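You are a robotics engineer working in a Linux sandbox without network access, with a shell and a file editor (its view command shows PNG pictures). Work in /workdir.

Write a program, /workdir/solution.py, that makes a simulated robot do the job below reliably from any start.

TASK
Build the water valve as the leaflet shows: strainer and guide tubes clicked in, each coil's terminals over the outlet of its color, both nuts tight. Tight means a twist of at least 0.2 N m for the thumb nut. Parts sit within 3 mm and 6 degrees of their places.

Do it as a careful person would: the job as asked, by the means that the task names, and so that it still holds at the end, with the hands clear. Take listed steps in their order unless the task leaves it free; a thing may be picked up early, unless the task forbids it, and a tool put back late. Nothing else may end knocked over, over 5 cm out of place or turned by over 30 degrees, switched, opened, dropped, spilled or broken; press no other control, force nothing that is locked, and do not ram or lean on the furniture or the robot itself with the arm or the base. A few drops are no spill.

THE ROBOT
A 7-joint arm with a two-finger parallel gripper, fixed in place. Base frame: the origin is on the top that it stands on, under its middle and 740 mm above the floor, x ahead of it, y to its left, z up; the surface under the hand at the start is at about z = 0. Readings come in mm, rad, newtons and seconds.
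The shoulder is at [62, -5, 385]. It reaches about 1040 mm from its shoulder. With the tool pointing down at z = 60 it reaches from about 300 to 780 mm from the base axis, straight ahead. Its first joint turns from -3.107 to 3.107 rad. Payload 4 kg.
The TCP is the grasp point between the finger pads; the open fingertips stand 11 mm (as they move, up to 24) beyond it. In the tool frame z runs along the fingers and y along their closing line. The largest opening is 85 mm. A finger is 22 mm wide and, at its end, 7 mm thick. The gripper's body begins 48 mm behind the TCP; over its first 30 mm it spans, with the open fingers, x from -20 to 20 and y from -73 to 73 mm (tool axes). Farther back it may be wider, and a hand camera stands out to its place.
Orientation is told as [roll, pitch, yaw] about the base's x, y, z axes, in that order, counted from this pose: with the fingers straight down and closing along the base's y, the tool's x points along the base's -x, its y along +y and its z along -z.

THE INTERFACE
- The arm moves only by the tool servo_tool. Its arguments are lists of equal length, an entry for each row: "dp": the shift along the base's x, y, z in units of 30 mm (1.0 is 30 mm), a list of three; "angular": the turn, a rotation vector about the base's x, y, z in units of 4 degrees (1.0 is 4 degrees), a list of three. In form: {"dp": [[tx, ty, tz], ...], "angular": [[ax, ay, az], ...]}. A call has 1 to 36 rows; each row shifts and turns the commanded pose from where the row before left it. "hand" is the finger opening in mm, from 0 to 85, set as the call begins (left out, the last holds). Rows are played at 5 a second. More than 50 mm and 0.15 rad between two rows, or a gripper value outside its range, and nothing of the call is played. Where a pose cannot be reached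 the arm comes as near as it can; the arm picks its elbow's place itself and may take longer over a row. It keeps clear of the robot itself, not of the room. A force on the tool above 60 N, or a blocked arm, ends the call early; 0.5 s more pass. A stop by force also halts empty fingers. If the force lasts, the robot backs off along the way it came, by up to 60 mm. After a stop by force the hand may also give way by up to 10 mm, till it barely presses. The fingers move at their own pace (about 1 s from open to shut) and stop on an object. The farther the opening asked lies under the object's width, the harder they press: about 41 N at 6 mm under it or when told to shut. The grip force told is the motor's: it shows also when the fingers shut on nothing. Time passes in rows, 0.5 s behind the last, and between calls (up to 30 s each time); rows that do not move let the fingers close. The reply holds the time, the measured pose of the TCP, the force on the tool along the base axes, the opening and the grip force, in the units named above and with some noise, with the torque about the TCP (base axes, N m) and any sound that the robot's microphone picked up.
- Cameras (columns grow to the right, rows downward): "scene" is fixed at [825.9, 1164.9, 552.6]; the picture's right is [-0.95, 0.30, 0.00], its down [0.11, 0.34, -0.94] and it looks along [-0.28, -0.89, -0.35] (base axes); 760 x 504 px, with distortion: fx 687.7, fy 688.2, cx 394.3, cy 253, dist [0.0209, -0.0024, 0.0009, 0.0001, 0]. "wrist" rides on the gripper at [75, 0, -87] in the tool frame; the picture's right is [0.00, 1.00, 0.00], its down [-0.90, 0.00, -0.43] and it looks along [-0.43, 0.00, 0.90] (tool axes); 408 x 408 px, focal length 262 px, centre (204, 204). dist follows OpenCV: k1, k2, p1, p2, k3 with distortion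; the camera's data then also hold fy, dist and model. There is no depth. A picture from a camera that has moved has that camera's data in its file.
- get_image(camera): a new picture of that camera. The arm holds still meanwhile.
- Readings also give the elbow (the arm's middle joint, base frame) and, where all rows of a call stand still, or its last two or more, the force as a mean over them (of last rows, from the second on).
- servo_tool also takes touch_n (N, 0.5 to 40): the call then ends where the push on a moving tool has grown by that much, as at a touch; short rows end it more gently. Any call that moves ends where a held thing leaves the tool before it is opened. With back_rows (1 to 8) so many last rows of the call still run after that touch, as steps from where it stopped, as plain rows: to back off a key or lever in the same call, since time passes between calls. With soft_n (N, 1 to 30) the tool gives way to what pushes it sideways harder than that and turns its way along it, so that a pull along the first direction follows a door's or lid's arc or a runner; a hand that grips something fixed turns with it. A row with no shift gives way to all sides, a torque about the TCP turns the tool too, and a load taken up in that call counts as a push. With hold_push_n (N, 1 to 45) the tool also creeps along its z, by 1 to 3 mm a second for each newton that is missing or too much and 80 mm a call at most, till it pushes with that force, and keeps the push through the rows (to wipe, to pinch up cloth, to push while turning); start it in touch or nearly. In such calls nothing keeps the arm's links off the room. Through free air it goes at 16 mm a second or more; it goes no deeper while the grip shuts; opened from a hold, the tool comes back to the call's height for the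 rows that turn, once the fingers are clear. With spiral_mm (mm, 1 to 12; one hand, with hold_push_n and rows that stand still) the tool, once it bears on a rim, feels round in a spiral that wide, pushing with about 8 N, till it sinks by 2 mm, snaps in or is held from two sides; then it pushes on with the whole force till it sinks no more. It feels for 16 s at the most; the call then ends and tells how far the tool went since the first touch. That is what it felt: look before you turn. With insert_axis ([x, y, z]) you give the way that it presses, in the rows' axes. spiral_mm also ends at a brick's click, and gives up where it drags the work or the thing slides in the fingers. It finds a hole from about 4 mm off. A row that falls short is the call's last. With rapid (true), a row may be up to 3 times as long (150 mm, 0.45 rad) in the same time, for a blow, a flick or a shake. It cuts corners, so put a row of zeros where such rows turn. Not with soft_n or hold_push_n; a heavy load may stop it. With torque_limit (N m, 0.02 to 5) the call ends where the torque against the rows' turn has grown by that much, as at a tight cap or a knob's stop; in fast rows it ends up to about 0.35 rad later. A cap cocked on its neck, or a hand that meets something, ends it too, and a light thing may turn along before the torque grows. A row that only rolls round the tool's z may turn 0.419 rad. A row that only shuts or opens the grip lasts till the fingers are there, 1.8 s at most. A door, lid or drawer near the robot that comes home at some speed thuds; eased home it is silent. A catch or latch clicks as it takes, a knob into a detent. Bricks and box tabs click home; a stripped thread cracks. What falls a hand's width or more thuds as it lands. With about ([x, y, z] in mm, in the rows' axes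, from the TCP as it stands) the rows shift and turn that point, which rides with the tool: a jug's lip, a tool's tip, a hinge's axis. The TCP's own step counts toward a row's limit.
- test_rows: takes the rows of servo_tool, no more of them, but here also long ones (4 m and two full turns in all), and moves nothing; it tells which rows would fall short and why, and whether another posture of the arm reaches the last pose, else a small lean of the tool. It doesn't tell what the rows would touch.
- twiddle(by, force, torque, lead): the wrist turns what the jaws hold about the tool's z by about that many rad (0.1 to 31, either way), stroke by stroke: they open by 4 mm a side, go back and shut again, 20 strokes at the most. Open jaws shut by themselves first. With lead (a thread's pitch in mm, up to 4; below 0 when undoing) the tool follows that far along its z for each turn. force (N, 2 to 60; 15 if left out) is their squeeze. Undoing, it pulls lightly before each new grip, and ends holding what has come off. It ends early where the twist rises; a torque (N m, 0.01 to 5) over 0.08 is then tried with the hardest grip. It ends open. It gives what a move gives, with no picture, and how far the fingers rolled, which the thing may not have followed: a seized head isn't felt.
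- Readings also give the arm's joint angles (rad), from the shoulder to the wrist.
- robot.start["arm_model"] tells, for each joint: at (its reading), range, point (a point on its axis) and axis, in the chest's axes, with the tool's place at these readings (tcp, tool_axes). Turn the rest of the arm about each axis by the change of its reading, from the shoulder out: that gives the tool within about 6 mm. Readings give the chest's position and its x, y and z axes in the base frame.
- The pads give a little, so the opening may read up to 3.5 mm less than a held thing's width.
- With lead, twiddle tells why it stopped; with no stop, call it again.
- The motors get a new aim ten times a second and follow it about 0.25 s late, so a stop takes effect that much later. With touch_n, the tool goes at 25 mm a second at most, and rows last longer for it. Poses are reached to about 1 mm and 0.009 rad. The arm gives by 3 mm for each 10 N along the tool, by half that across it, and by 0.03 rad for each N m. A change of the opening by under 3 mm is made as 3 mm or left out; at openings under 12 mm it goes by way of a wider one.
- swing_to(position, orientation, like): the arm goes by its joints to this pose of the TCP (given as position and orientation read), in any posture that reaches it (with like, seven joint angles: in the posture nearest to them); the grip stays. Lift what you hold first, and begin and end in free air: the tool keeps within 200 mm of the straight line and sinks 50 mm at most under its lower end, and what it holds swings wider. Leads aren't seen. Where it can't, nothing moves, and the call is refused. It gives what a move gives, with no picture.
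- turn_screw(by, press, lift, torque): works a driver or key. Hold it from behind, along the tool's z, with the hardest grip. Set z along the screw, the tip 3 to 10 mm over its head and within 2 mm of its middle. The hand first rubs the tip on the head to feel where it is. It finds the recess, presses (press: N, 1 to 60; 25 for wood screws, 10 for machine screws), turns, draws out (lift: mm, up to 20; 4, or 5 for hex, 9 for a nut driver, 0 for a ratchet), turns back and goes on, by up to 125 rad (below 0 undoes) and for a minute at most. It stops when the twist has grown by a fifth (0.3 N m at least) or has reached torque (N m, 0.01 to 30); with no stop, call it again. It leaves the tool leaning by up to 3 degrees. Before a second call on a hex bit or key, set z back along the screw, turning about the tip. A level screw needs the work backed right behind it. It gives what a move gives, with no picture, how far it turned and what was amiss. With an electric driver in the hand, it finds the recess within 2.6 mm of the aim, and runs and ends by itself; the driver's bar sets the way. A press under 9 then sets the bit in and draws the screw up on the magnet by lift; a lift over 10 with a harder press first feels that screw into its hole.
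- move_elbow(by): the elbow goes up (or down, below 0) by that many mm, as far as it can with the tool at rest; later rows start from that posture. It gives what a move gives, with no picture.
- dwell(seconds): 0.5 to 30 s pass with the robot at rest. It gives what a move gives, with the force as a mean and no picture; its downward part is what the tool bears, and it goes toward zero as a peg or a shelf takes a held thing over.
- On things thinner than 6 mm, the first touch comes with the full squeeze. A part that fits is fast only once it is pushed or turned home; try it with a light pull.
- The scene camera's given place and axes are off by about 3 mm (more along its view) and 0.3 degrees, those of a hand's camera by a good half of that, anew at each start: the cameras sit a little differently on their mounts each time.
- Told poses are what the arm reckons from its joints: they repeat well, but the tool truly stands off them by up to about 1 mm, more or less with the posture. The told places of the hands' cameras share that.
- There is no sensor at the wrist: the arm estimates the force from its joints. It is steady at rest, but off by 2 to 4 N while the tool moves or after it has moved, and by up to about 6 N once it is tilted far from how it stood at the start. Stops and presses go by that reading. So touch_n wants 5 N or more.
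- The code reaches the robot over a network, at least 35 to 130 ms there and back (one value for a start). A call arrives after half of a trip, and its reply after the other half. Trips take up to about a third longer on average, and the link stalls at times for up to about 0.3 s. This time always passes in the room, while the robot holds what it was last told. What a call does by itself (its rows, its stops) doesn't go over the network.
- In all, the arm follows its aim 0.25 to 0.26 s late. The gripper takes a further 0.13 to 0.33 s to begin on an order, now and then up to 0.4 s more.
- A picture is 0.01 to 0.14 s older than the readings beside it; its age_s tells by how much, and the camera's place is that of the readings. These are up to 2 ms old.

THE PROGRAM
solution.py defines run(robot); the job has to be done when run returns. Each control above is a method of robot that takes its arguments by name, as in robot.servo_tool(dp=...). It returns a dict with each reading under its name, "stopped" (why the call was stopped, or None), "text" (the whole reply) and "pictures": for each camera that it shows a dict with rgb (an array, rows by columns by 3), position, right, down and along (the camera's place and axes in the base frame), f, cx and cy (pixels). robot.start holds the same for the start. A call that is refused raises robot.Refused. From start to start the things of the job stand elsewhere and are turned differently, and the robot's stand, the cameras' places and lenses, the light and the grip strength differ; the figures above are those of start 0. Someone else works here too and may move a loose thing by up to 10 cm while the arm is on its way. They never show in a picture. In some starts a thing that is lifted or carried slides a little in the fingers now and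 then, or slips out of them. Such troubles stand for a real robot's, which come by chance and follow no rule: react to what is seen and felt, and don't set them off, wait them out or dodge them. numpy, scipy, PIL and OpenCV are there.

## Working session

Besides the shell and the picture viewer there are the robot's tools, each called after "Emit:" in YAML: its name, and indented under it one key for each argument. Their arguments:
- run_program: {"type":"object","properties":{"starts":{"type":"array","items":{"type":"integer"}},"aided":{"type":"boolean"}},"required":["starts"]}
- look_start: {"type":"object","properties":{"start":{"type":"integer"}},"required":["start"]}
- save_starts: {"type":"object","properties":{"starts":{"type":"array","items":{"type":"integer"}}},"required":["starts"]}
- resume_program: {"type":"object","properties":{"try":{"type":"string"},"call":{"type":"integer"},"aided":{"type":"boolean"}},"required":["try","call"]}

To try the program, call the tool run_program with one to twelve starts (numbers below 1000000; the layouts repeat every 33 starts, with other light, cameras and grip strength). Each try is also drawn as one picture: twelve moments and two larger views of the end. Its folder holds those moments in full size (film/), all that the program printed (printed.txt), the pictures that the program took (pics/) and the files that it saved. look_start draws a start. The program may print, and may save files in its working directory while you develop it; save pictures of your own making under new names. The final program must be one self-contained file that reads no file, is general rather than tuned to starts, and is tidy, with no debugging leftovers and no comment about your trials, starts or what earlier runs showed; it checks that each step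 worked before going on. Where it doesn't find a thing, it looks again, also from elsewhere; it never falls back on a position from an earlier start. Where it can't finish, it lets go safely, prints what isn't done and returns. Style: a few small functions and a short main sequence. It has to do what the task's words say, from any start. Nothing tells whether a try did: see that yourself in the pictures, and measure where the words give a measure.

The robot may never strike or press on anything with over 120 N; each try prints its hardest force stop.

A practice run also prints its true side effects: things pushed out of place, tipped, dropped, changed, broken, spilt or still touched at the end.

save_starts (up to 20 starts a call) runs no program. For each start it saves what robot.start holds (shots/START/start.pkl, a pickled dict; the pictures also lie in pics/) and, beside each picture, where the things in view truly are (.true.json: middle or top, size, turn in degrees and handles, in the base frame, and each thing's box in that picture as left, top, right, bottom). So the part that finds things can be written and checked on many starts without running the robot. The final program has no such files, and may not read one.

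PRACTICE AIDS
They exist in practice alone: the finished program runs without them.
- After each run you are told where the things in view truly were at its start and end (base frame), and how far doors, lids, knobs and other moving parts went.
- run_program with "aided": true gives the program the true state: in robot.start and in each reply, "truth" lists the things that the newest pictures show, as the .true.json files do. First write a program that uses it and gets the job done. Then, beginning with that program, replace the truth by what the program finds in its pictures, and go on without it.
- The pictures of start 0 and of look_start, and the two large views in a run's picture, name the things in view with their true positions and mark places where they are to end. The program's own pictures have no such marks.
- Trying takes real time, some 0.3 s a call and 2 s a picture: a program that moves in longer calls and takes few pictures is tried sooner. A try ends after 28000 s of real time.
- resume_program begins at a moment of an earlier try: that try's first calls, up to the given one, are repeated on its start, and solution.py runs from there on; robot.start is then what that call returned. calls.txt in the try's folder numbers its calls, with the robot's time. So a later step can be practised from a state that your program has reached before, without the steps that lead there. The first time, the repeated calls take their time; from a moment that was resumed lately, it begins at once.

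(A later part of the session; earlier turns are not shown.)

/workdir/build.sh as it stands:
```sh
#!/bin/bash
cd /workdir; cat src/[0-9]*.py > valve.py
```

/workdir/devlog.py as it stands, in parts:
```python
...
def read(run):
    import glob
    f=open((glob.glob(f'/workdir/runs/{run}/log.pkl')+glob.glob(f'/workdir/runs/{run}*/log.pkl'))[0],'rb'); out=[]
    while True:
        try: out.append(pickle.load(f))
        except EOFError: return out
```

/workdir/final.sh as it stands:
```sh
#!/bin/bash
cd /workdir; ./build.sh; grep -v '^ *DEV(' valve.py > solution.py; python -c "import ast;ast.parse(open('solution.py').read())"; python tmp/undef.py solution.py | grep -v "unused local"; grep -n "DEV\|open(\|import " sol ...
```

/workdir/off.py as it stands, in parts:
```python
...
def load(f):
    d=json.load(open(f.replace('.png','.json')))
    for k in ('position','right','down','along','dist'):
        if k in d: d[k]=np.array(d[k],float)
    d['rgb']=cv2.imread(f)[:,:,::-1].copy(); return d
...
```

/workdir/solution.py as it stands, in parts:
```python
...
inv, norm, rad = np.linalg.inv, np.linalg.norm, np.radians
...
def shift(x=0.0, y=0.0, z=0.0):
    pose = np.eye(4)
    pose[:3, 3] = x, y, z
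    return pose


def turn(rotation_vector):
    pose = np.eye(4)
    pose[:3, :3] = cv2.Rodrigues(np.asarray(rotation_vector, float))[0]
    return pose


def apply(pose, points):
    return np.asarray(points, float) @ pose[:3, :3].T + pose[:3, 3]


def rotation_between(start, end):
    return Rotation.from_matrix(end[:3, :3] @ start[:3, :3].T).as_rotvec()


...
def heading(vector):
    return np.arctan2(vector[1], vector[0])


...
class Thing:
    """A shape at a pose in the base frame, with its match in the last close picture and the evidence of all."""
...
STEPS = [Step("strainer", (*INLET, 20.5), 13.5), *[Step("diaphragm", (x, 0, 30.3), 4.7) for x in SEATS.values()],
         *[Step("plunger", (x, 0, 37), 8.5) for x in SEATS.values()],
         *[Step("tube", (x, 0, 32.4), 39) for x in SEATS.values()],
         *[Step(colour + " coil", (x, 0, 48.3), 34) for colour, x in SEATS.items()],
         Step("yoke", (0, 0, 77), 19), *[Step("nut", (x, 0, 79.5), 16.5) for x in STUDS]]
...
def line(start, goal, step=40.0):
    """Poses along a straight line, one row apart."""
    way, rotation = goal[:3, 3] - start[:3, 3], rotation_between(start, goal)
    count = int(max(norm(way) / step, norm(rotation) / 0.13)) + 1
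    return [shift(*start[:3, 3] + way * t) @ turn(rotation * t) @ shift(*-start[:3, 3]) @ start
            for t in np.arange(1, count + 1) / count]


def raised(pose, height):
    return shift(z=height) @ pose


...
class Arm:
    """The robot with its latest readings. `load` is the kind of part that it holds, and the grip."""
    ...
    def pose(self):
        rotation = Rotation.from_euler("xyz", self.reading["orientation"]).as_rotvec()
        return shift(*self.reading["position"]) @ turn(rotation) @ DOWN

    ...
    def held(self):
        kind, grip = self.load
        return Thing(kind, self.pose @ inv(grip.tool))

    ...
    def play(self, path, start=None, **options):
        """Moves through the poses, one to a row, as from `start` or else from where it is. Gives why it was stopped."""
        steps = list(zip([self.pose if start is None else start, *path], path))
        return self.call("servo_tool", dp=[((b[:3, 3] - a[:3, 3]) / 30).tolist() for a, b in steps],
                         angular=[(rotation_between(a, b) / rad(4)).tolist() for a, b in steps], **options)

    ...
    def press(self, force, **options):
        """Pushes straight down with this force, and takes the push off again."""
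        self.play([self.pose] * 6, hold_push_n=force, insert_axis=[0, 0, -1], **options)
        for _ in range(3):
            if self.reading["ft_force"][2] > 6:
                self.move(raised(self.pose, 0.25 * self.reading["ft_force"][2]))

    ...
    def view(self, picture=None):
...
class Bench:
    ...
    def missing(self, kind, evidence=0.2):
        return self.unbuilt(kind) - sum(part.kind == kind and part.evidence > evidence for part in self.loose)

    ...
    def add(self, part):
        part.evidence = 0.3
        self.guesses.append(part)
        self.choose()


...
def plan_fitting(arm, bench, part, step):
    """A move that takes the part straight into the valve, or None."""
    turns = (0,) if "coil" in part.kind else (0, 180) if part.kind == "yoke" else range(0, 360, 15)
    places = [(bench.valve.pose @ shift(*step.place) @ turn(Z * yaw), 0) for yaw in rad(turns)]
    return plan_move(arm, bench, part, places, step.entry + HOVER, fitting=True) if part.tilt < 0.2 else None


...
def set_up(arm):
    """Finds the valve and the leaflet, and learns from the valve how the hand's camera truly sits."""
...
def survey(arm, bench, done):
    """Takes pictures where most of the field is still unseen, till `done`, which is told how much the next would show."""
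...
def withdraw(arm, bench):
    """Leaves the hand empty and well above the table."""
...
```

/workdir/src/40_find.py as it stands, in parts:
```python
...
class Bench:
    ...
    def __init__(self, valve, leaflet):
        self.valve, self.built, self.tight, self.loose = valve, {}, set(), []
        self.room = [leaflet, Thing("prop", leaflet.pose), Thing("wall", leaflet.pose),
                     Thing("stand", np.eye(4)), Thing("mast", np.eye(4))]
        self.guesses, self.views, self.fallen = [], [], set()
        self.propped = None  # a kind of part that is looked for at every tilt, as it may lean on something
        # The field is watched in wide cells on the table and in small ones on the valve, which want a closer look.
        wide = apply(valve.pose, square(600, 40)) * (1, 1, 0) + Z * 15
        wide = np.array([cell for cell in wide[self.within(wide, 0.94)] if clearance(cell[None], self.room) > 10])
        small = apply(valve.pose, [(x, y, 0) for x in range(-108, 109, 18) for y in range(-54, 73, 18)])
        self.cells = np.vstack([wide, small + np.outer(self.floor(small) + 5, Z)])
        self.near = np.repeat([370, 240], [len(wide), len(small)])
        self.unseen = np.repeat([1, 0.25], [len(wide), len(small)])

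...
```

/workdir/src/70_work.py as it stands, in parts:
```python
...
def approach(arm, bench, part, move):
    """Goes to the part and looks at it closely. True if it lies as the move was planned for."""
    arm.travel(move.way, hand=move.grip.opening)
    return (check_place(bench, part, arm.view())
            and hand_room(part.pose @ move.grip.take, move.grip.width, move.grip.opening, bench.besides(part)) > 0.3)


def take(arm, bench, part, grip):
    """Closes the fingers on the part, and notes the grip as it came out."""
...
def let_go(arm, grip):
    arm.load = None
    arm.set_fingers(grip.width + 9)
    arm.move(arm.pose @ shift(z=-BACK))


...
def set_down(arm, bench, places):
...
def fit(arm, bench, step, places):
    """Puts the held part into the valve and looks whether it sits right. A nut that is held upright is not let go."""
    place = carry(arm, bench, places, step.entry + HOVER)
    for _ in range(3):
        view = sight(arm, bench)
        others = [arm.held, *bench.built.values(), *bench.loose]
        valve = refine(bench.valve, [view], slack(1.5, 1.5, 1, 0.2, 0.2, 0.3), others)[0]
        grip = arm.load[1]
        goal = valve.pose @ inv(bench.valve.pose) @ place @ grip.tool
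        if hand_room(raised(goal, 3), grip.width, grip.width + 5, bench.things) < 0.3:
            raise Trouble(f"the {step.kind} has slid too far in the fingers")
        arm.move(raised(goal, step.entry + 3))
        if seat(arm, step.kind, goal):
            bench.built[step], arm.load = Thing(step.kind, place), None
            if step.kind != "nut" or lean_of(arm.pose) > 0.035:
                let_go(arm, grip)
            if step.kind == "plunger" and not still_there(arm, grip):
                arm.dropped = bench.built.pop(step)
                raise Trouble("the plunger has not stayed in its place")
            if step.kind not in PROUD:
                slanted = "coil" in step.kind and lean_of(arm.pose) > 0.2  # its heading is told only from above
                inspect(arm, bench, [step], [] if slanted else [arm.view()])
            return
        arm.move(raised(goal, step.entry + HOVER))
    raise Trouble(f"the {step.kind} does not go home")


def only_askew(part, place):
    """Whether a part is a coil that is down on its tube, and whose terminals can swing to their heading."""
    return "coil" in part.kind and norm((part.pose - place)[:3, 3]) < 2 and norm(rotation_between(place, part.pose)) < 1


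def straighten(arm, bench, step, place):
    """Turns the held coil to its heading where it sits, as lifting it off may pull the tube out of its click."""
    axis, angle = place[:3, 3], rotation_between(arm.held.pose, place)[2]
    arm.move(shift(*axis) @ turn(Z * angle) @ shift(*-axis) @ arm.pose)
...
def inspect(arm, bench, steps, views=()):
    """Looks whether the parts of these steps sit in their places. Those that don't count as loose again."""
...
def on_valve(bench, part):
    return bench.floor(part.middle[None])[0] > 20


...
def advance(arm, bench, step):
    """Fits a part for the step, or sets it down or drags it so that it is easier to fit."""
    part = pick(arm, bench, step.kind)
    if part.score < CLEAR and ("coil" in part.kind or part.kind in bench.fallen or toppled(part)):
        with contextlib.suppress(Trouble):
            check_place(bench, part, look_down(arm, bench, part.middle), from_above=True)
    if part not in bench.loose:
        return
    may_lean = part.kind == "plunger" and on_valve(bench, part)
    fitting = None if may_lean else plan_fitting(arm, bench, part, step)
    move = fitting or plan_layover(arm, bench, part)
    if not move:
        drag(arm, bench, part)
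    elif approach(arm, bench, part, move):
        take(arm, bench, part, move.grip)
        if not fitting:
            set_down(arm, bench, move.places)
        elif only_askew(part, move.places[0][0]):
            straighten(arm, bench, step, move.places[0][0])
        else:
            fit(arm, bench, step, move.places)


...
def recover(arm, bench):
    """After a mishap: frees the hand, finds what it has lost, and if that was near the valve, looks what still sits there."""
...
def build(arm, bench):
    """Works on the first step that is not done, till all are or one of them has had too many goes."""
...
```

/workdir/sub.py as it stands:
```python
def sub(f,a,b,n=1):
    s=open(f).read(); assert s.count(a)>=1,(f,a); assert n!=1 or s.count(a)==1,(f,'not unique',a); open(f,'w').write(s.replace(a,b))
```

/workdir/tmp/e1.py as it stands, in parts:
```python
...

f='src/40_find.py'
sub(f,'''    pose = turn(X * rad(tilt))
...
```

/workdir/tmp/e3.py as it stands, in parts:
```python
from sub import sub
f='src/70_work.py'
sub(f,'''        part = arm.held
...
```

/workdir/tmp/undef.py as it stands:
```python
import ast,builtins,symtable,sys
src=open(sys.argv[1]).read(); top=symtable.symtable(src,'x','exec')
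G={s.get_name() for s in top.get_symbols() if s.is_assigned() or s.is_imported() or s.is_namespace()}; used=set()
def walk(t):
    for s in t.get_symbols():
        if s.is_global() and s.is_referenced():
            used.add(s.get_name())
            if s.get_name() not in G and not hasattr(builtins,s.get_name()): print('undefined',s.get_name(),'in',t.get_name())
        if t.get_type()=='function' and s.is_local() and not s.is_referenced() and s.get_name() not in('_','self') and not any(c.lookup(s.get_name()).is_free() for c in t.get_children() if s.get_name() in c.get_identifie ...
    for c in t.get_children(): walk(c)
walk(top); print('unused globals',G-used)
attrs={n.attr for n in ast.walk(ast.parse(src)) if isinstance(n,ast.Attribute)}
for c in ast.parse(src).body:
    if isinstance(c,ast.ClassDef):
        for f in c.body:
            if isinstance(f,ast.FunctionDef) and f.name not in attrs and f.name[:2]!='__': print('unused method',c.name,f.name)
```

```bash
cd /workdir && export PYTHONPATH=$PYTHONPATH:tmp && python - <<'E'
from sub import sub
f='src/70_work.py'
sub(f,'''def only_askew(part, place):
    """Whether a part is a coil that is down on its tube, and whose terminals can swing to their heading."""
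    return "coil" in part.kind and norm((part.pose - place)[:3, 3]) < 2 and norm(rotation_between(place, part.pose)) < 1


def straighten(arm, bench, step, place):
    """Turns the held coil to its heading where it sits, as lifting it off may pull the tube out of its click."""
    axis, angle''','''def only_askew(bench, part, step):
    """Whether a part is a coil that is down on its tube, and whose terminals can swing to their heading."""
    place = bench.valve.pose @ shift(*step.place)
    return "coil" in part.kind and norm((part.pose - place)[:3, 3]) < 2 and norm(rotation_between(place, part.pose)) < 1


def straighten(arm, bench, step):
    """Turns the held coil to its heading where it sits, as lifting it off may pull the tube out of its click."""
    place = bench.valve.pose @ shift(*step.place)
    axis, angle''')
sub(f,'''        elif only_askew(part, move.places[0][0]):
            straighten(arm, bench, step, move.places[0][0])
''','''        elif only_askew(bench, part, step):
            straighten(arm, bench, step)
''')
E
./final.sh && cp solution.py tmp/cand_050.py && cat >> solution.py <<'E'


# EXPERIMENT (aided): tubes and coils only; which handling of a seated coil lifts its tube?
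STEPS[:] = STEPS[7:13]
only_askew0, fit0, MODE = only_askew, fit, [None]

def tell(arm, bench, step, tag):
    truth = arm.robot.get_image(camera="wrist")["truth"]
    place = apply(bench.valve.pose, step.place)
    near = {t["name"]: t for t in truth if norm(np.array(t["centre"][:2]) - place[:2]) < 8}
    tube, coil = near.get("guide tube"), near.get(step.kind)
    yaw = coil and (coil["yaw"] - np.degrees(heading(bench.valve.pose[:3, 0])) + 180) % 360 - 180
    print(f" {tag}: {tube and tube['centre'][2]}/{coil and round(yaw)}", end=";")
    return tube and tube["centre"][2] > 58.9

def regrip(arm, bench, step):
    part = bench.built.pop(step)
    bench.add(part)
    move = plan_fitting(arm, bench, part, step)
    approach(arm, bench, part, move)
    take(arm, bench, part, move.grip)
    return move

def repress(arm, bench, step):
    regrip(arm, bench, step)
    arm.heard = ""
    arm.press(45)
    bench.built[step] = Thing(step.kind, bench.valve.pose @ shift(*step.place))
    snap = "snap" in arm.heard
    let_go(arm, arm.load[1])
    tell(arm, bench, step, "PRESS snap" if snap else "PRESS")

def run(robot):
    arm = Arm(robot)
    bench = set_up(arm)
    survey(arm, bench, lambda gain: gain < 14 and all(bench.missing(s.kind, 0.06) <= 0 for s in STEPS) or gain < 3)
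    build(arm, bench)
    for step, angle in zip(STEPS[3:], rad([18, -25, 6])):
        print("\n" + step.kind, end="")
        try:
            place = bench.valve.pose @ shift(*step.place)
            regrip(arm, bench, step)
            R = shift(*place[:3, 3]) @ turn(Z * angle) @ shift(*-place[:3, 3])
            arm.move(R @ arm.pose)
            let_go(arm, arm.load[1])
            tell(arm, bench, step, "twisted")
            bench.add(Thing(step.kind, R @ place))
            build(arm, bench)
            if tell(arm, bench, step, "straightened"):
                repress(arm, bench, step)
            for mode in ("gentle", "quick"):
                move = regrip(arm, bench, step)
                if mode == "gentle":
                    arm.play(line(arm.pose, raised(arm.pose, step.entry), 4), soft_n=5)
                fit(arm, bench, step, move.places)
                if tell(arm, bench, step, mode):
                    repress(arm, bench, step)
        except Trouble as trouble:
            print(" TROUBLE", trouble)
            recover(arm, bench)
            build(arm, bench)
    withdraw(arm, bench)
E
python tmp/undef.py solution.py | grep -v "unused local"
```

```text
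unused globals {'coil_shape', 'run'}
7:import collections
8:import contextlib
9:import copy
10:import functools
11:import heapq
12:import itertools
14:import cv2
15:import numpy as np
16:from scipy.spatial.transform import Rotation
 1927 12291 97467 solution.py
0
unused globals {'MODE', 'run', 'coil_shape', 'fit0', 'only_askew0'}
```

Emit:
run_program:
  starts: [1095,1085,1082,1113]
  aided: true

```text
start 1095: the program ran to its end; ended at 866 s after 407 calls; force stops 0; side effects: none; picture: runs/051_start1095/film.png
truly, at the start (base frame, mm): diaphragm middle [621.0, -446.0, 8.0], turned -85.0 degrees; valve plunger middle [347.0, -339.0, 20.0], turned 22.0 degrees; blue coil middle [-61.0, -256.0, 14.0], turned -57.0 degrees; diaphragm middle [498.0, -160.0, 8.0], turned -81.0 degrees; valve plunger middle [320.0, -350.0, 20.0], turned 104.0 degrees; green coil middle [240.0, -179.0, 14.0], turned -58.0 degrees; diaphragm middle [732.0, -358.0, 8.0], turned 80.0 degrees; valve plunger middle [769.0, -270.0, 17.0], turned -130.0 degrees; brown coil middle [-116.0, -457.0, 14.0], turned -42.0 degrees; coil yoke middle [83.0, -250.0, 7.0], turned -178.0 degrees; guide tube middle [303.0, -113.0, 12.0], turned -51.0 degrees; guide tube middle [476.0, -260.0, 12.0], turned 59.0 degrees; guide tube middle [477.0, -399.0, 12.0], turned 102.0 degrees; thumb nut middle [-75.0, -371.0, 9.0], turned -137.0 degrees; thumb nut middle [369.0, -454.0, 9.0], turned 94.0 degrees; inlet strainer middle [718.0, -219.0, 14.0], turned -179.0 degrees
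truly, at the end (base frame, mm): diaphragm middle [621.0, -446.0, 8.0], turned -85.0 degrees; valve plunger middle [347.0, -339.0, 20.0], turned 22.0 degrees; blue coil middle [346.0, -291.0, 62.0], turned -180.0 degrees; diaphragm middle [498.0, -160.0, 8.0], turned -81.0 degrees; valve plunger middle [320.0, -350.0, 20.0], turned 104.0 degrees; green coil middle [300.0, -291.0, 62.0], turned -180.0 degrees; diaphragm middle [732.0, -358.0, 8.0], turned 80.0 degrees; valve plunger middle [769.0, -270.0, 17.0], turned -130.0 degrees; brown coil middle [254.0, -291.0, 62.0], turned -179.0 degrees; coil yoke middle [83.0, -250.0, 7.0], turned -178.0 degrees; guide tube middle [346.0, -295.0, 58.0], turned 12.0 degrees; guide tube middle [300.0, -295.0, 58.0], turned 7.0 degrees; guide tube middle [254.0, -295.0, 58.0], turned 55.0 degrees; thumb nut middle [-75.0, -371.0, 9.0], turned -137.0 degrees; thumb nut middle [369.0, -454.0, 9.0], turned 94.0 degrees; inlet strainer middle [718.0, -219.0, 14.0], turned -179.0 degrees
the tube slipped out of the fingers
the tube slipped out of the fingers
the hand did not get where it was sent (it fell short)

blue coil twisted: 58.0/3; straightened: 58.0/0; gentle: 58.0/0; quick: 58.0/0;
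green coil twisted: 58.0/-20;the green coil does not sit right
 straightened: 58.0/-3; gentle: 58.0/1; quick: 58.0/0;
brown coil twisted: 58.0/3; straightened: 58.0/1; gentle: 58.0/-1; quick: 58.0/1;

start 1085: the program ran to its end; ended at 711 s after 380 calls; force stops 0; side effects: none; picture: runs/051_start1085/film.png
truly, at the start (base frame, mm): diaphragm middle [485.0, -117.0, 8.0], turned -160.0 degrees; valve plunger middle [512.0, 60.0, 20.0], turned -45.0 degrees; blue coil middle [403.0, -119.0, 14.0], turned -17.0 degrees; diaphragm middle [513.0, 235.0, 8.0], turned -2.0 degrees; valve plunger middle [782.0, 267.0, 17.0], turned -63.0 degrees; green coil middle [384.0, -285.0, 14.0], turned -30.0 degrees; diaphragm middle [775.0, 40.0, 8.0], turned -75.0 degrees; valve plunger middle [801.0, 306.0, 17.0], turned 77.0 degrees; brown coil middle [67.0, -189.0, 14.0], turned -155.0 degrees; coil yoke middle [300.0, -198.0, 7.0], turned 9.0 degrees; guide tube middle [380.0, 62.0, 12.0], turned -69.0 degrees; guide tube middle [568.0, -37.0, 12.0], turned 135.0 degrees; guide tube middle [404.0, 212.0, 12.0], turned -163.0 degrees; thumb nut middle [233.0, -337.0, 9.0], turned -124.0 degrees; thumb nut middle [347.0, -334.0, 9.0], turned -159.0 degrees; inlet strainer middle [571.0, 307.0, 14.0], turned 54.0 degrees
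truly, at the end (base frame, mm): diaphragm middle [485.0, -117.0, 8.0], turned -160.0 degrees; valve plunger middle [512.0, 60.0, 20.0], turned -45.0 degrees; blue coil middle [486.0, 74.0, 62.0], turned -135.0 degrees; diaphragm middle [513.0, 235.0, 8.0], turned -2.0 degrees; valve plunger middle [782.0, 267.0, 17.0], turned -63.0 degrees; green coil middle [454.0, 41.0, 62.0], turned -136.0 degrees; diaphragm middle [775.0, 40.0, 8.0], turned -75.0 degrees; valve plunger middle [801.0, 306.0, 17.0], turned 77.0 degrees; brown coil middle [422.0, 9.0, 62.0], turned -136.0 degrees; coil yoke middle [300.0, -198.0, 7.0], turned 9.0 degrees; guide tube middle [456.0, 39.0, 58.0], turned -141.0 degrees; guide tube middle [424.0, 6.0, 58.0], turned 122.0 degrees; guide tube middle [489.0, 71.0, 58.0], turned 135.0 degrees; thumb nut middle [233.0, -337.0, 9.0], turned -124.0 degrees; thumb nut middle [347.0, -334.0, 9.0], turned -159.0 degrees; inlet strainer middle [571.0, 307.0, 14.0], turned 54.0 degrees

blue coil twisted: 58.0/10;the blue coil does not sit right
 straightened: 58.0/1; gentle: 58.0/0; quick: 58.0/0;
green coil twisted: 58.0/-8; straightened: 58.0/0; gentle: 58.0/-1; quick: 58.0/-1;
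brown coil twisted: 58.0/2; straightened: 58.0/0; gentle: 58.0/-1; quick: 58.0/-1;

start 1082: the program ran to its end; ended at 1098 s after 476 calls; force stops 0; side effects: none; picture: runs/051_start1082/film.png
truly, at the start (base frame, mm): diaphragm middle [482.0, 61.0, 8.0], turned 60.0 degrees; valve plunger middle [622.0, 114.0, 17.0], turned 106.0 degrees; blue coil middle [308.0, 247.0, 14.0], turned -35.0 degrees; diaphragm middle [289.0, 351.0, 8.0], turned 44.0 degrees; valve plunger middle [413.0, 67.0, 20.0], turned 128.0 degrees; green coil middle [257.0, -253.0, 14.0], turned -139.0 degrees; diaphragm middle [680.0, 179.0, 8.0], turned -169.0 degrees; valve plunger middle [479.0, 310.0, 17.0], turned -148.0 degrees; brown coil middle [222.0, -41.0, 14.0], turned 124.0 degrees; coil yoke middle [114.0, -267.0, 7.0], turned -59.0 degrees; guide tube middle [684.0, 375.0, 12.0], turned 79.0 degrees; guide tube middle [757.0, 40.0, 12.0], turned 92.0 degrees; guide tube middle [376.0, 215.0, 12.0], turned 67.0 degrees; thumb nut middle [310.0, -153.0, 9.0], turned -59.0 degrees; thumb nut middle [211.0, 79.0, 9.0], turned -166.0 degrees; inlet strainer middle [452.0, 172.0, 14.0], turned -13.0 degrees
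truly, at the end (base frame, mm): diaphragm middle [482.0, 61.0, 8.0], turned 60.0 degrees; valve plunger middle [622.0, 114.0, 17.0], turned 106.0 degrees; blue coil middle [380.0, 110.0, 62.0], turned -135.0 degrees; diaphragm middle [289.0, 351.0, 8.0], turned 44.0 degrees; valve plunger middle [413.0, 67.0, 20.0], turned 128.0 degrees; green coil middle [347.0, 77.0, 62.0], turned -135.0 degrees; diaphragm middle [680.0, 179.0, 8.0], turned -169.0 degrees; valve plunger middle [479.0, 310.0, 17.0], turned -148.0 degrees; brown coil middle [315.0, 44.0, 62.0], turned -136.0 degrees; coil yoke middle [114.0, -267.0, 7.0], turned -59.0 degrees; guide tube middle [350.0, 74.0, 58.0], turned 84.0 degrees; guide tube middle [317.0, 42.0, 58.0], turned 104.0 degrees; guide tube middle [383.0, 107.0, 58.0], turned 105.0 degrees; thumb nut middle [310.0, -153.0, 9.0], turned -59.0 degrees; thumb nut middle [211.0, 79.0, 9.0], turned -166.0 degrees; inlet strainer middle [452.0, 172.0, 14.0], turned -13.0 degrees
the green coil slipped out of the fingers
the brown coil slipped out of the fingers

blue coil twisted: 58.0/11;the blue coil does not sit right
 straightened: 58.0/1; gentle: 60.0/1; PRESS snap: 58.0/1; quick: 60.0/0; PRESS snap: 58.0/0;
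green coil twisted: 58.0/-8; straightened: 58.0/-3; gentle: 58.0/0; quick: 58.0/0;
brown coil twisted: 58.0/2; straightened: 58.0/-1; gentle: 58.0/0; quick: 60.0/-1; PRESS snap: 58.0/-1;

start 1113: the program ran to its end; ended at 764 s after 373 calls; force stops 0; side effects: none; picture: runs/051_start1113/film.png
truly, at the start (base frame, mm): diaphragm middle [347.0, -139.0, 8.0], turned 65.0 degrees; valve plunger middle [167.0, -65.0, 17.0], turned 83.0 degrees; blue coil middle [732.0, -142.0, 14.0], turned 2.0 degrees; diaphragm middle [296.0, 277.0, 8.0], turned 15.0 degrees; valve plunger middle [397.0, 199.0, 17.0], turned -86.0 degrees; green coil middle [622.0, -328.0, 14.0], turned 61.0 degrees; diaphragm middle [202.0, 287.0, 8.0], turned -148.0 degrees; valve plunger middle [364.0, -103.0, 17.0], turned 110.0 degrees; brown coil middle [644.0, -79.0, 14.0], turned -125.0 degrees; coil yoke middle [628.0, -203.0, 7.0], turned -38.0 degrees; guide tube middle [153.0, 249.0, 12.0], turned -108.0 degrees; guide tube middle [373.0, 271.0, 12.0], turned -19.0 degrees; guide tube middle [499.0, 79.0, 12.0], turned 162.0 degrees; thumb nut middle [729.0, -217.0, 9.0], turned 148.0 degrees; thumb nut middle [824.0, -161.0, 9.0], turned 60.0 degrees; inlet strainer middle [553.0, -6.0, 14.0], turned 7.0 degrees
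truly, at the end (base frame, mm): diaphragm middle [347.0, -139.0, 8.0], turned 65.0 degrees; valve plunger middle [167.0, -65.0, 17.0], turned 83.0 degrees; blue coil middle [421.0, -9.0, 62.0], turned -46.0 degrees; diaphragm middle [296.0, 277.0, 8.0], turned 15.0 degrees; valve plunger middle [397.0, 199.0, 17.0], turned -86.0 degrees; green coil middle [453.0, -41.0, 62.0], turned -45.0 degrees; diaphragm middle [202.0, 287.0, 8.0], turned -148.0 degrees; valve plunger middle [364.0, -103.0, 17.0], turned 110.0 degrees; brown coil middle [486.0, -74.0, 62.0], turned -45.0 degrees; coil yoke middle [628.0, -203.0, 7.0], turned -38.0 degrees; guide tube middle [489.0, -72.0, 58.0], turned 94.0 degrees; guide tube middle [456.0, -39.0, 58.0], turned 63.0 degrees; guide tube middle [424.0, -6.0, 58.0], turned 93.0 degrees; thumb nut middle [729.0, -217.0, 9.0], turned 148.0 degrees; thumb nut middle [824.0, -161.0, 9.0], turned 60.0 degrees; inlet strainer middle [553.0, -6.0, 14.0], turned 7.0 degrees

blue coil twisted: 58.0/4; straightened: 58.0/0; gentle: 58.0/0; quick: 58.0/-1;
green coil twisted: 58.0/-10; straightened: 58.0/0; gentle: 58.0/-1; quick: 58.0/0;
brown coil twisted: 58.0/3; straightened: 58.0/1; gentle: 58.0/0; quick: 58.0/0;
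```

```bash
cd /workdir && export PYTHONPATH=$PYTHONPATH:tmp && grep -c tugged src/*.py; python - <<'E'
from sub import sub
import re
if 'tugged' not in open('src/40_find.py').read():
    sub('src/40_find.py','''        self.propped = None  #''','''        self.tugged = False  # whether a coil has been lifted off the valve, which may pull a tube out of its click
        self.propped = None  #''')
    f='src/70_work.py'
    sub(f,'''        if seat(arm, step.kind, goal):
''','''        if seat(arm, step.kind, goal):
            if "coil" in step.kind and bench.tugged:
                arm.press(45)
''')
    sub(f,'''        if not fitting:
            set_down(arm, bench, move.places)
        elif only_askew(bench, part, step):
            straighten(arm, bench, step)
        else:
            fit(arm, bench, step, move.places)
''','''        if fitting and only_askew(bench, part, step):
            straighten(arm, bench, step)
            return
        bench.tugged |= "coil" in part.kind and on_valve(bench, part)
        if fitting:
            fit(arm, bench, step, move.places)
        else:
            set_down(arm, bench, move.places)
''')
E
./final.sh && cp solution.py tmp/cand_052.py && diff old/final_045.py solution.py; cat >> solution.py <<'E'


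# EXPERIMENT: tubes and coils only; each coil is put on askew once. The green one is lifted off, the others turned.
STEPS[:] = STEPS[7:13]
askew, seat0, only_askew0, press0 = {"blue coil": 19, "green coil": -19, "brown coil": -12}, seat, only_askew, Arm.press

def seat(arm, kind, goal):
    if kind in askew:
        angle, c = askew.pop(kind), arm.held.middle
        print("askew", kind, angle)
        R = shift(*c) @ turn(Z * rad(angle)) @ shift(*-c)
        arm.move(R @ arm.pose)
        goal = R @ goal
    return seat0(arm, kind, goal)

def only_askew(bench, part, step):
    return only_askew0(bench, part, step) and step.kind != "green coil"

def press(arm, force, **options):
    press0(arm, force, **options)
    if "coil" in arm.load[0]:
        print("pressed", arm.load[0], force, "snap" in arm.heard)

Arm.press = press
all_found = lambda bench, gain: gain < 3 or gain < 14 and all(bench.missing(s.kind, 0.06) <= 0 for s in STEPS)
E
```

```text
src/10_geometry.py:0
src/15_models.py:0
src/20_vision.py:0
src/30_arm.py:0
src/40_find.py:0
src/50_grips.py:0
src/60_survey.py:0
src/70_work.py:0
src/80_main.py:0
unused globals {'coil_shape', 'run'}
7:import collections
8:import contextlib
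9:import copy
10:import functools
11:import heapq
12:import itertools
14:import cv2
15:import numpy as np
16:from scipy.spatial.transform import Rotation
 1932 12330 97761 solution.py
0
255a256,257
> TERMINAL_BLOCK = np.array([(x, y, 11.7) for x in range(-7, 8, 2) for y in (-20.5, -19, -17.5)])  # points on its top
> 
958a961
>         self.tugged = False  # whether a coil has been lifted off the valve, which may pull a tube out of its click
1454a1458,1471
> def best_heading(coil, view, others):
>     """The upright coil turned to where it fits best. All headings are tried, as one terminal may pass for the other."""
>     def gain(turned):
>         scores, _, count = edge_scores(turned, view, others)
>         block = apply(turned.pose, TERMINAL_BLOCK)
>         colour = sample(view.paints[PARTS[coil.kind].paint], view.project(block)) * view.sees(block, [turned, *others])
>         return (scores[0] - 0.2) * count + 20 * colour.mean()
> 
>     best = max((Thing(coil.kind, coil.pose @ turn(Z * yaw)) for yaw in rad(range(0, 360, 3))), key=gain)
>     best = refine(best, [view], slack(0.5, 0.5, yaw=2), others)[0]
>     best.score = match(best, view, others)[0]
>     return best
> 
> 
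1481a1499,1500
>     if found and "coil" in part.kind and found.tilt < 0.1 and unit(view.eye - found.middle)[2] > 0.8:
>         found = best_heading(found, view, others)
1643a1663,1664
>             if "coil" in step.kind and bench.tugged:
>                 arm.press(45)
1657a1679,1694
> def only_askew(bench, part, step):
>     """Whether a part is a coil that is down on its tube, and whose terminals can swing to their heading."""
>     place = bench.valve.pose @ shift(*step.place)
>     return "coil" in part.kind and norm((part.pose - place)[:3, 3]) < 2 and norm(rotation_between(place, part.pose)) < 1
> 
> 
> def straighten(arm, bench, step):
>     """Turns the held coil to its heading where it sits, as lifting it off may pull the tube out of its click."""
>     place = bench.valve.pose @ shift(*step.place)
>     axis, angle = place[:3, 3], rotation_between(arm.held.pose, place)[2]
>     arm.move(shift(*axis) @ turn(Z * angle) @ shift(*-axis) @ arm.pose)
>     bench.built[step] = Thing(step.kind, place)
>     let_go(arm, arm.load[1])
>     inspect(arm, bench, [step], [arm.view()])
> 
> 
1813a1851,1854
>         if fitting and only_askew(bench, part, step):
>             straighten(arm, bench, step)
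>             return
>         bench.tugged |= "coil" in part.kind and on_valve(bench, part)
```

```bash
cd /workdir && export PYTHONPATH=$PYTHONPATH:tmp && sed -n '/^# EXPERIMENT/,$p' solution.py > tmp/exp52.txt && python - <<'E'
from sub import sub
sub('src/70_work.py','''    let_go(arm, arm.load[1])
    inspect(arm, bench, [step], [arm.view()])
''','''    let_go(arm, arm.load[1])
    inspect(arm, bench, [step])
''')
E
./final.sh > /dev/null && cp solution.py tmp/cand_052.py && (echo; echo; cat tmp/exp52.txt) >> solution.py && python -c "
import runpy; g=runpy.run_path('solution.py'); print([s.kind for s in g['STEPS']])"
```

```text
['tube', 'tube', 'tube', 'blue coil', 'green coil', 'brown coil']
```

Emit:
run_program:
  starts: [1082,1085,1113]

```text
start 1082: the program ran to its end; ended at 884 s after 381 calls; force stops 0; side effects: none; picture: runs/052_start1082/film.png
truly, at the start (base frame, mm): diaphragm middle [482.0, 61.0, 8.0], turned 60.0 degrees; valve plunger middle [622.0, 114.0, 17.0], turned 106.0 degrees; blue coil middle [308.0, 247.0, 14.0], turned -35.0 degrees; diaphragm middle [289.0, 351.0, 8.0], turned 44.0 degrees; valve plunger middle [413.0, 67.0, 20.0], turned 128.0 degrees; green coil middle [257.0, -253.0, 14.0], turned -139.0 degrees; diaphragm middle [680.0, 179.0, 8.0], turned -169.0 degrees; valve plunger middle [479.0, 310.0, 17.0], turned -148.0 degrees; brown coil middle [222.0, -41.0, 14.0], turned 124.0 degrees; coil yoke middle [114.0, -267.0, 7.0], turned -59.0 degrees; guide tube middle [684.0, 375.0, 12.0], turned 79.0 degrees; guide tube middle [757.0, 40.0, 12.0], turned 92.0 degrees; guide tube middle [376.0, 215.0, 12.0], turned 67.0 degrees; thumb nut middle [310.0, -153.0, 9.0], turned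 -59.0 degrees; thumb nut middle [211.0, 79.0, 9.0], turned -166.0 degrees; inlet strainer middle [452.0, 172.0, 14.0], turned -13.0 degrees
truly, at the end (base frame, mm): diaphragm middle [482.0, 61.0, 8.0], turned 60.0 degrees; valve plunger middle [622.0, 114.0, 17.0], turned 106.0 degrees; blue coil middle [380.0, 109.0, 62.0], turned -134.0 degrees; diaphragm middle [289.0, 351.0, 8.0], turned 44.0 degrees; valve plunger middle [413.0, 67.0, 20.0], turned 128.0 degrees; green coil middle [348.0, 77.0, 62.0], turned -136.0 degrees; diaphragm middle [680.0, 179.0, 8.0], turned -169.0 degrees; valve plunger middle [479.0, 310.0, 17.0], turned -148.0 degrees; brown coil middle [315.0, 44.0, 62.0], turned -138.0 degrees; coil yoke middle [114.0, -267.0, 7.0], turned -59.0 degrees; guide tube middle [317.0, 42.0, 58.0], turned 114.0 degrees; guide tube middle [350.0, 74.0, 58.0], turned 98.0 degrees; guide tube middle [383.0, 107.0, 58.0], turned 88.0 degrees; thumb nut middle [310.0, -153.0, 9.0], turned -59.0 degrees; thumb nut middle [211.0, 79.0, 9.0], turned -166.0 degrees; inlet strainer middle [452.0, 172.0, 14.0], turned -13.0 degrees
the tube is not where it was seen
askew blue coil 19
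the blue coil does not sit right
the blue coil does not sit right
the blue coil does not sit right
askew green coil -19
the green coil does not sit right
the green coil slipped out of the fingers
pressed green coil 45 False
askew brown coil -12
pressed brown coil 45 False
the brown coil does not sit right
the brown coil does not sit right
the valve is built

start 1085: the program ran to its end; ended at 816 s after 371 calls; force stops 0; side effects: none; picture: runs/052_start1085/film.png
truly, at the start (base frame, mm): diaphragm middle [485.0, -117.0, 8.0], turned -160.0 degrees; valve plunger middle [512.0, 60.0, 20.0], turned -45.0 degrees; blue coil middle [403.0, -119.0, 14.0], turned -17.0 degrees; diaphragm middle [513.0, 235.0, 8.0], turned -2.0 degrees; valve plunger middle [782.0, 267.0, 17.0], turned -63.0 degrees; green coil middle [384.0, -285.0, 14.0], turned -30.0 degrees; diaphragm middle [775.0, 40.0, 8.0], turned -75.0 degrees; valve plunger middle [801.0, 306.0, 17.0], turned 77.0 degrees; brown coil middle [67.0, -189.0, 14.0], turned -155.0 degrees; coil yoke middle [300.0, -198.0, 7.0], turned 9.0 degrees; guide tube middle [380.0, 62.0, 12.0], turned -69.0 degrees; guide tube middle [568.0, -37.0, 12.0], turned 135.0 degrees; guide tube middle [404.0, 212.0, 12.0], turned -163.0 degrees; thumb nut middle [233.0, -337.0, 9.0], turned -124.0 degrees; thumb nut middle [347.0, -334.0, 9.0], turned -159.0 degrees; inlet strainer middle [571.0, 307.0, 14.0], turned 54.0 degrees
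truly, at the end (base frame, mm): diaphragm middle [485.0, -117.0, 8.0], turned -160.0 degrees; valve plunger middle [512.0, 60.0, 20.0], turned -45.0 degrees; blue coil middle [486.0, 74.0, 62.0], turned -135.0 degrees; diaphragm middle [513.0, 235.0, 8.0], turned -2.0 degrees; valve plunger middle [782.0, 267.0, 17.0], turned -63.0 degrees; green coil middle [454.0, 42.0, 62.0], turned -136.0 degrees; diaphragm middle [775.0, 40.0, 8.0], turned -75.0 degrees; valve plunger middle [801.0, 306.0, 17.0], turned 77.0 degrees; brown coil middle [421.0, 9.0, 62.0], turned -136.0 degrees; coil yoke middle [300.0, -198.0, 7.0], turned 9.0 degrees; guide tube middle [456.0, 39.0, 58.0], turned -134.0 degrees; guide tube middle [424.0, 6.0, 58.0], turned 116.0 degrees; guide tube middle [489.0, 71.0, 58.0], turned 117.0 degrees; thumb nut middle [233.0, -337.0, 9.0], turned -124.0 degrees; thumb nut middle [347.0, -334.0, 9.0], turned -159.0 degrees; inlet strainer middle [571.0, 307.0, 14.0], turned 54.0 degrees
askew blue coil 19
the blue coil does not sit right
the blue coil does not sit right
the blue coil does not sit right
the blue coil does not sit right
askew green coil -19
the green coil does not sit right
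pressed green coil 45 False
askew brown coil -12
pressed brown coil 45 False
the brown coil does not sit right
the brown coil does not sit right
the valve is built

start 1113: the program ran to its end; ended at 780 s after 326 calls; force stops 0; side effects: none; picture: runs/052_start1113/film.png
truly, at the start (base frame, mm): diaphragm middle [347.0, -139.0, 8.0], turned 65.0 degrees; valve plunger middle [167.0, -65.0, 17.0], turned 83.0 degrees; blue coil middle [732.0, -142.0, 14.0], turned 2.0 degrees; diaphragm middle [296.0, 277.0, 8.0], turned 15.0 degrees; valve plunger middle [397.0, 199.0, 17.0], turned -86.0 degrees; green coil middle [622.0, -328.0, 14.0], turned 61.0 degrees; diaphragm middle [202.0, 287.0, 8.0], turned -148.0 degrees; valve plunger middle [364.0, -103.0, 17.0], turned 110.0 degrees; brown coil middle [644.0, -79.0, 14.0], turned -125.0 degrees; coil yoke middle [628.0, -203.0, 7.0], turned -38.0 degrees; guide tube middle [153.0, 249.0, 12.0], turned -108.0 degrees; guide tube middle [373.0, 271.0, 12.0], turned -19.0 degrees; guide tube middle [499.0, 79.0, 12.0], turned 162.0 degrees; thumb nut middle [729.0, -217.0, 9.0], turned 148.0 degrees; thumb nut middle [824.0, -161.0, 9.0], turned 60.0 degrees; inlet strainer middle [553.0, -6.0, 14.0], turned 7.0 degrees
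truly, at the end (base frame, mm): diaphragm middle [347.0, -139.0, 8.0], turned 65.0 degrees; valve plunger middle [167.0, -65.0, 17.0], turned 83.0 degrees; blue coil middle [421.0, -9.0, 62.0], turned -42.0 degrees; diaphragm middle [296.0, 277.0, 8.0], turned 15.0 degrees; valve plunger middle [397.0, 199.0, 17.0], turned -86.0 degrees; green coil middle [454.0, -42.0, 62.0], turned -44.0 degrees; diaphragm middle [202.0, 287.0, 8.0], turned -148.0 degrees; valve plunger middle [364.0, -103.0, 17.0], turned 110.0 degrees; brown coil middle [486.0, -74.0, 62.0], turned -49.0 degrees; coil yoke middle [628.0, -203.0, 7.0], turned -38.0 degrees; guide tube middle [489.0, -72.0, 58.0], turned 95.0 degrees; guide tube middle [456.0, -39.0, 58.0], turned 63.0 degrees; guide tube middle [424.0, -6.0, 58.0], turned 78.0 degrees; thumb nut middle [729.0, -217.0, 9.0], turned 148.0 degrees; thumb nut middle [824.0, -161.0, 9.0], turned 60.0 degrees; inlet strainer middle [553.0, -6.0, 14.0], turned 7.0 degrees
askew blue coil 19
the blue coil does not sit right
the blue coil does not sit right
askew green coil -19
the green coil does not sit right
pressed green coil 45 False
askew brown coil -12
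pressed brown coil 45 False
the brown coil does not sit right
the valve is built
```

```bash
cd /workdir && ./final.sh && cmp solution.py tmp/cand_052.py && grep -c -i "experiment\|askew, seat0" solution.py; cp solution.py old/final_053.py && rm -rf old/src_053 && cp -r src old/src_053
```

```text
unused globals {'coil_shape', 'run'}
7:import collections
8:import contextlib
9:import copy
10:import functools
11:import heapq
12:import itertools
14:import cv2
15:import numpy as np
16:from scipy.spatial.transform import Rotation
 1932 12329 97747 solution.py
0
0
```

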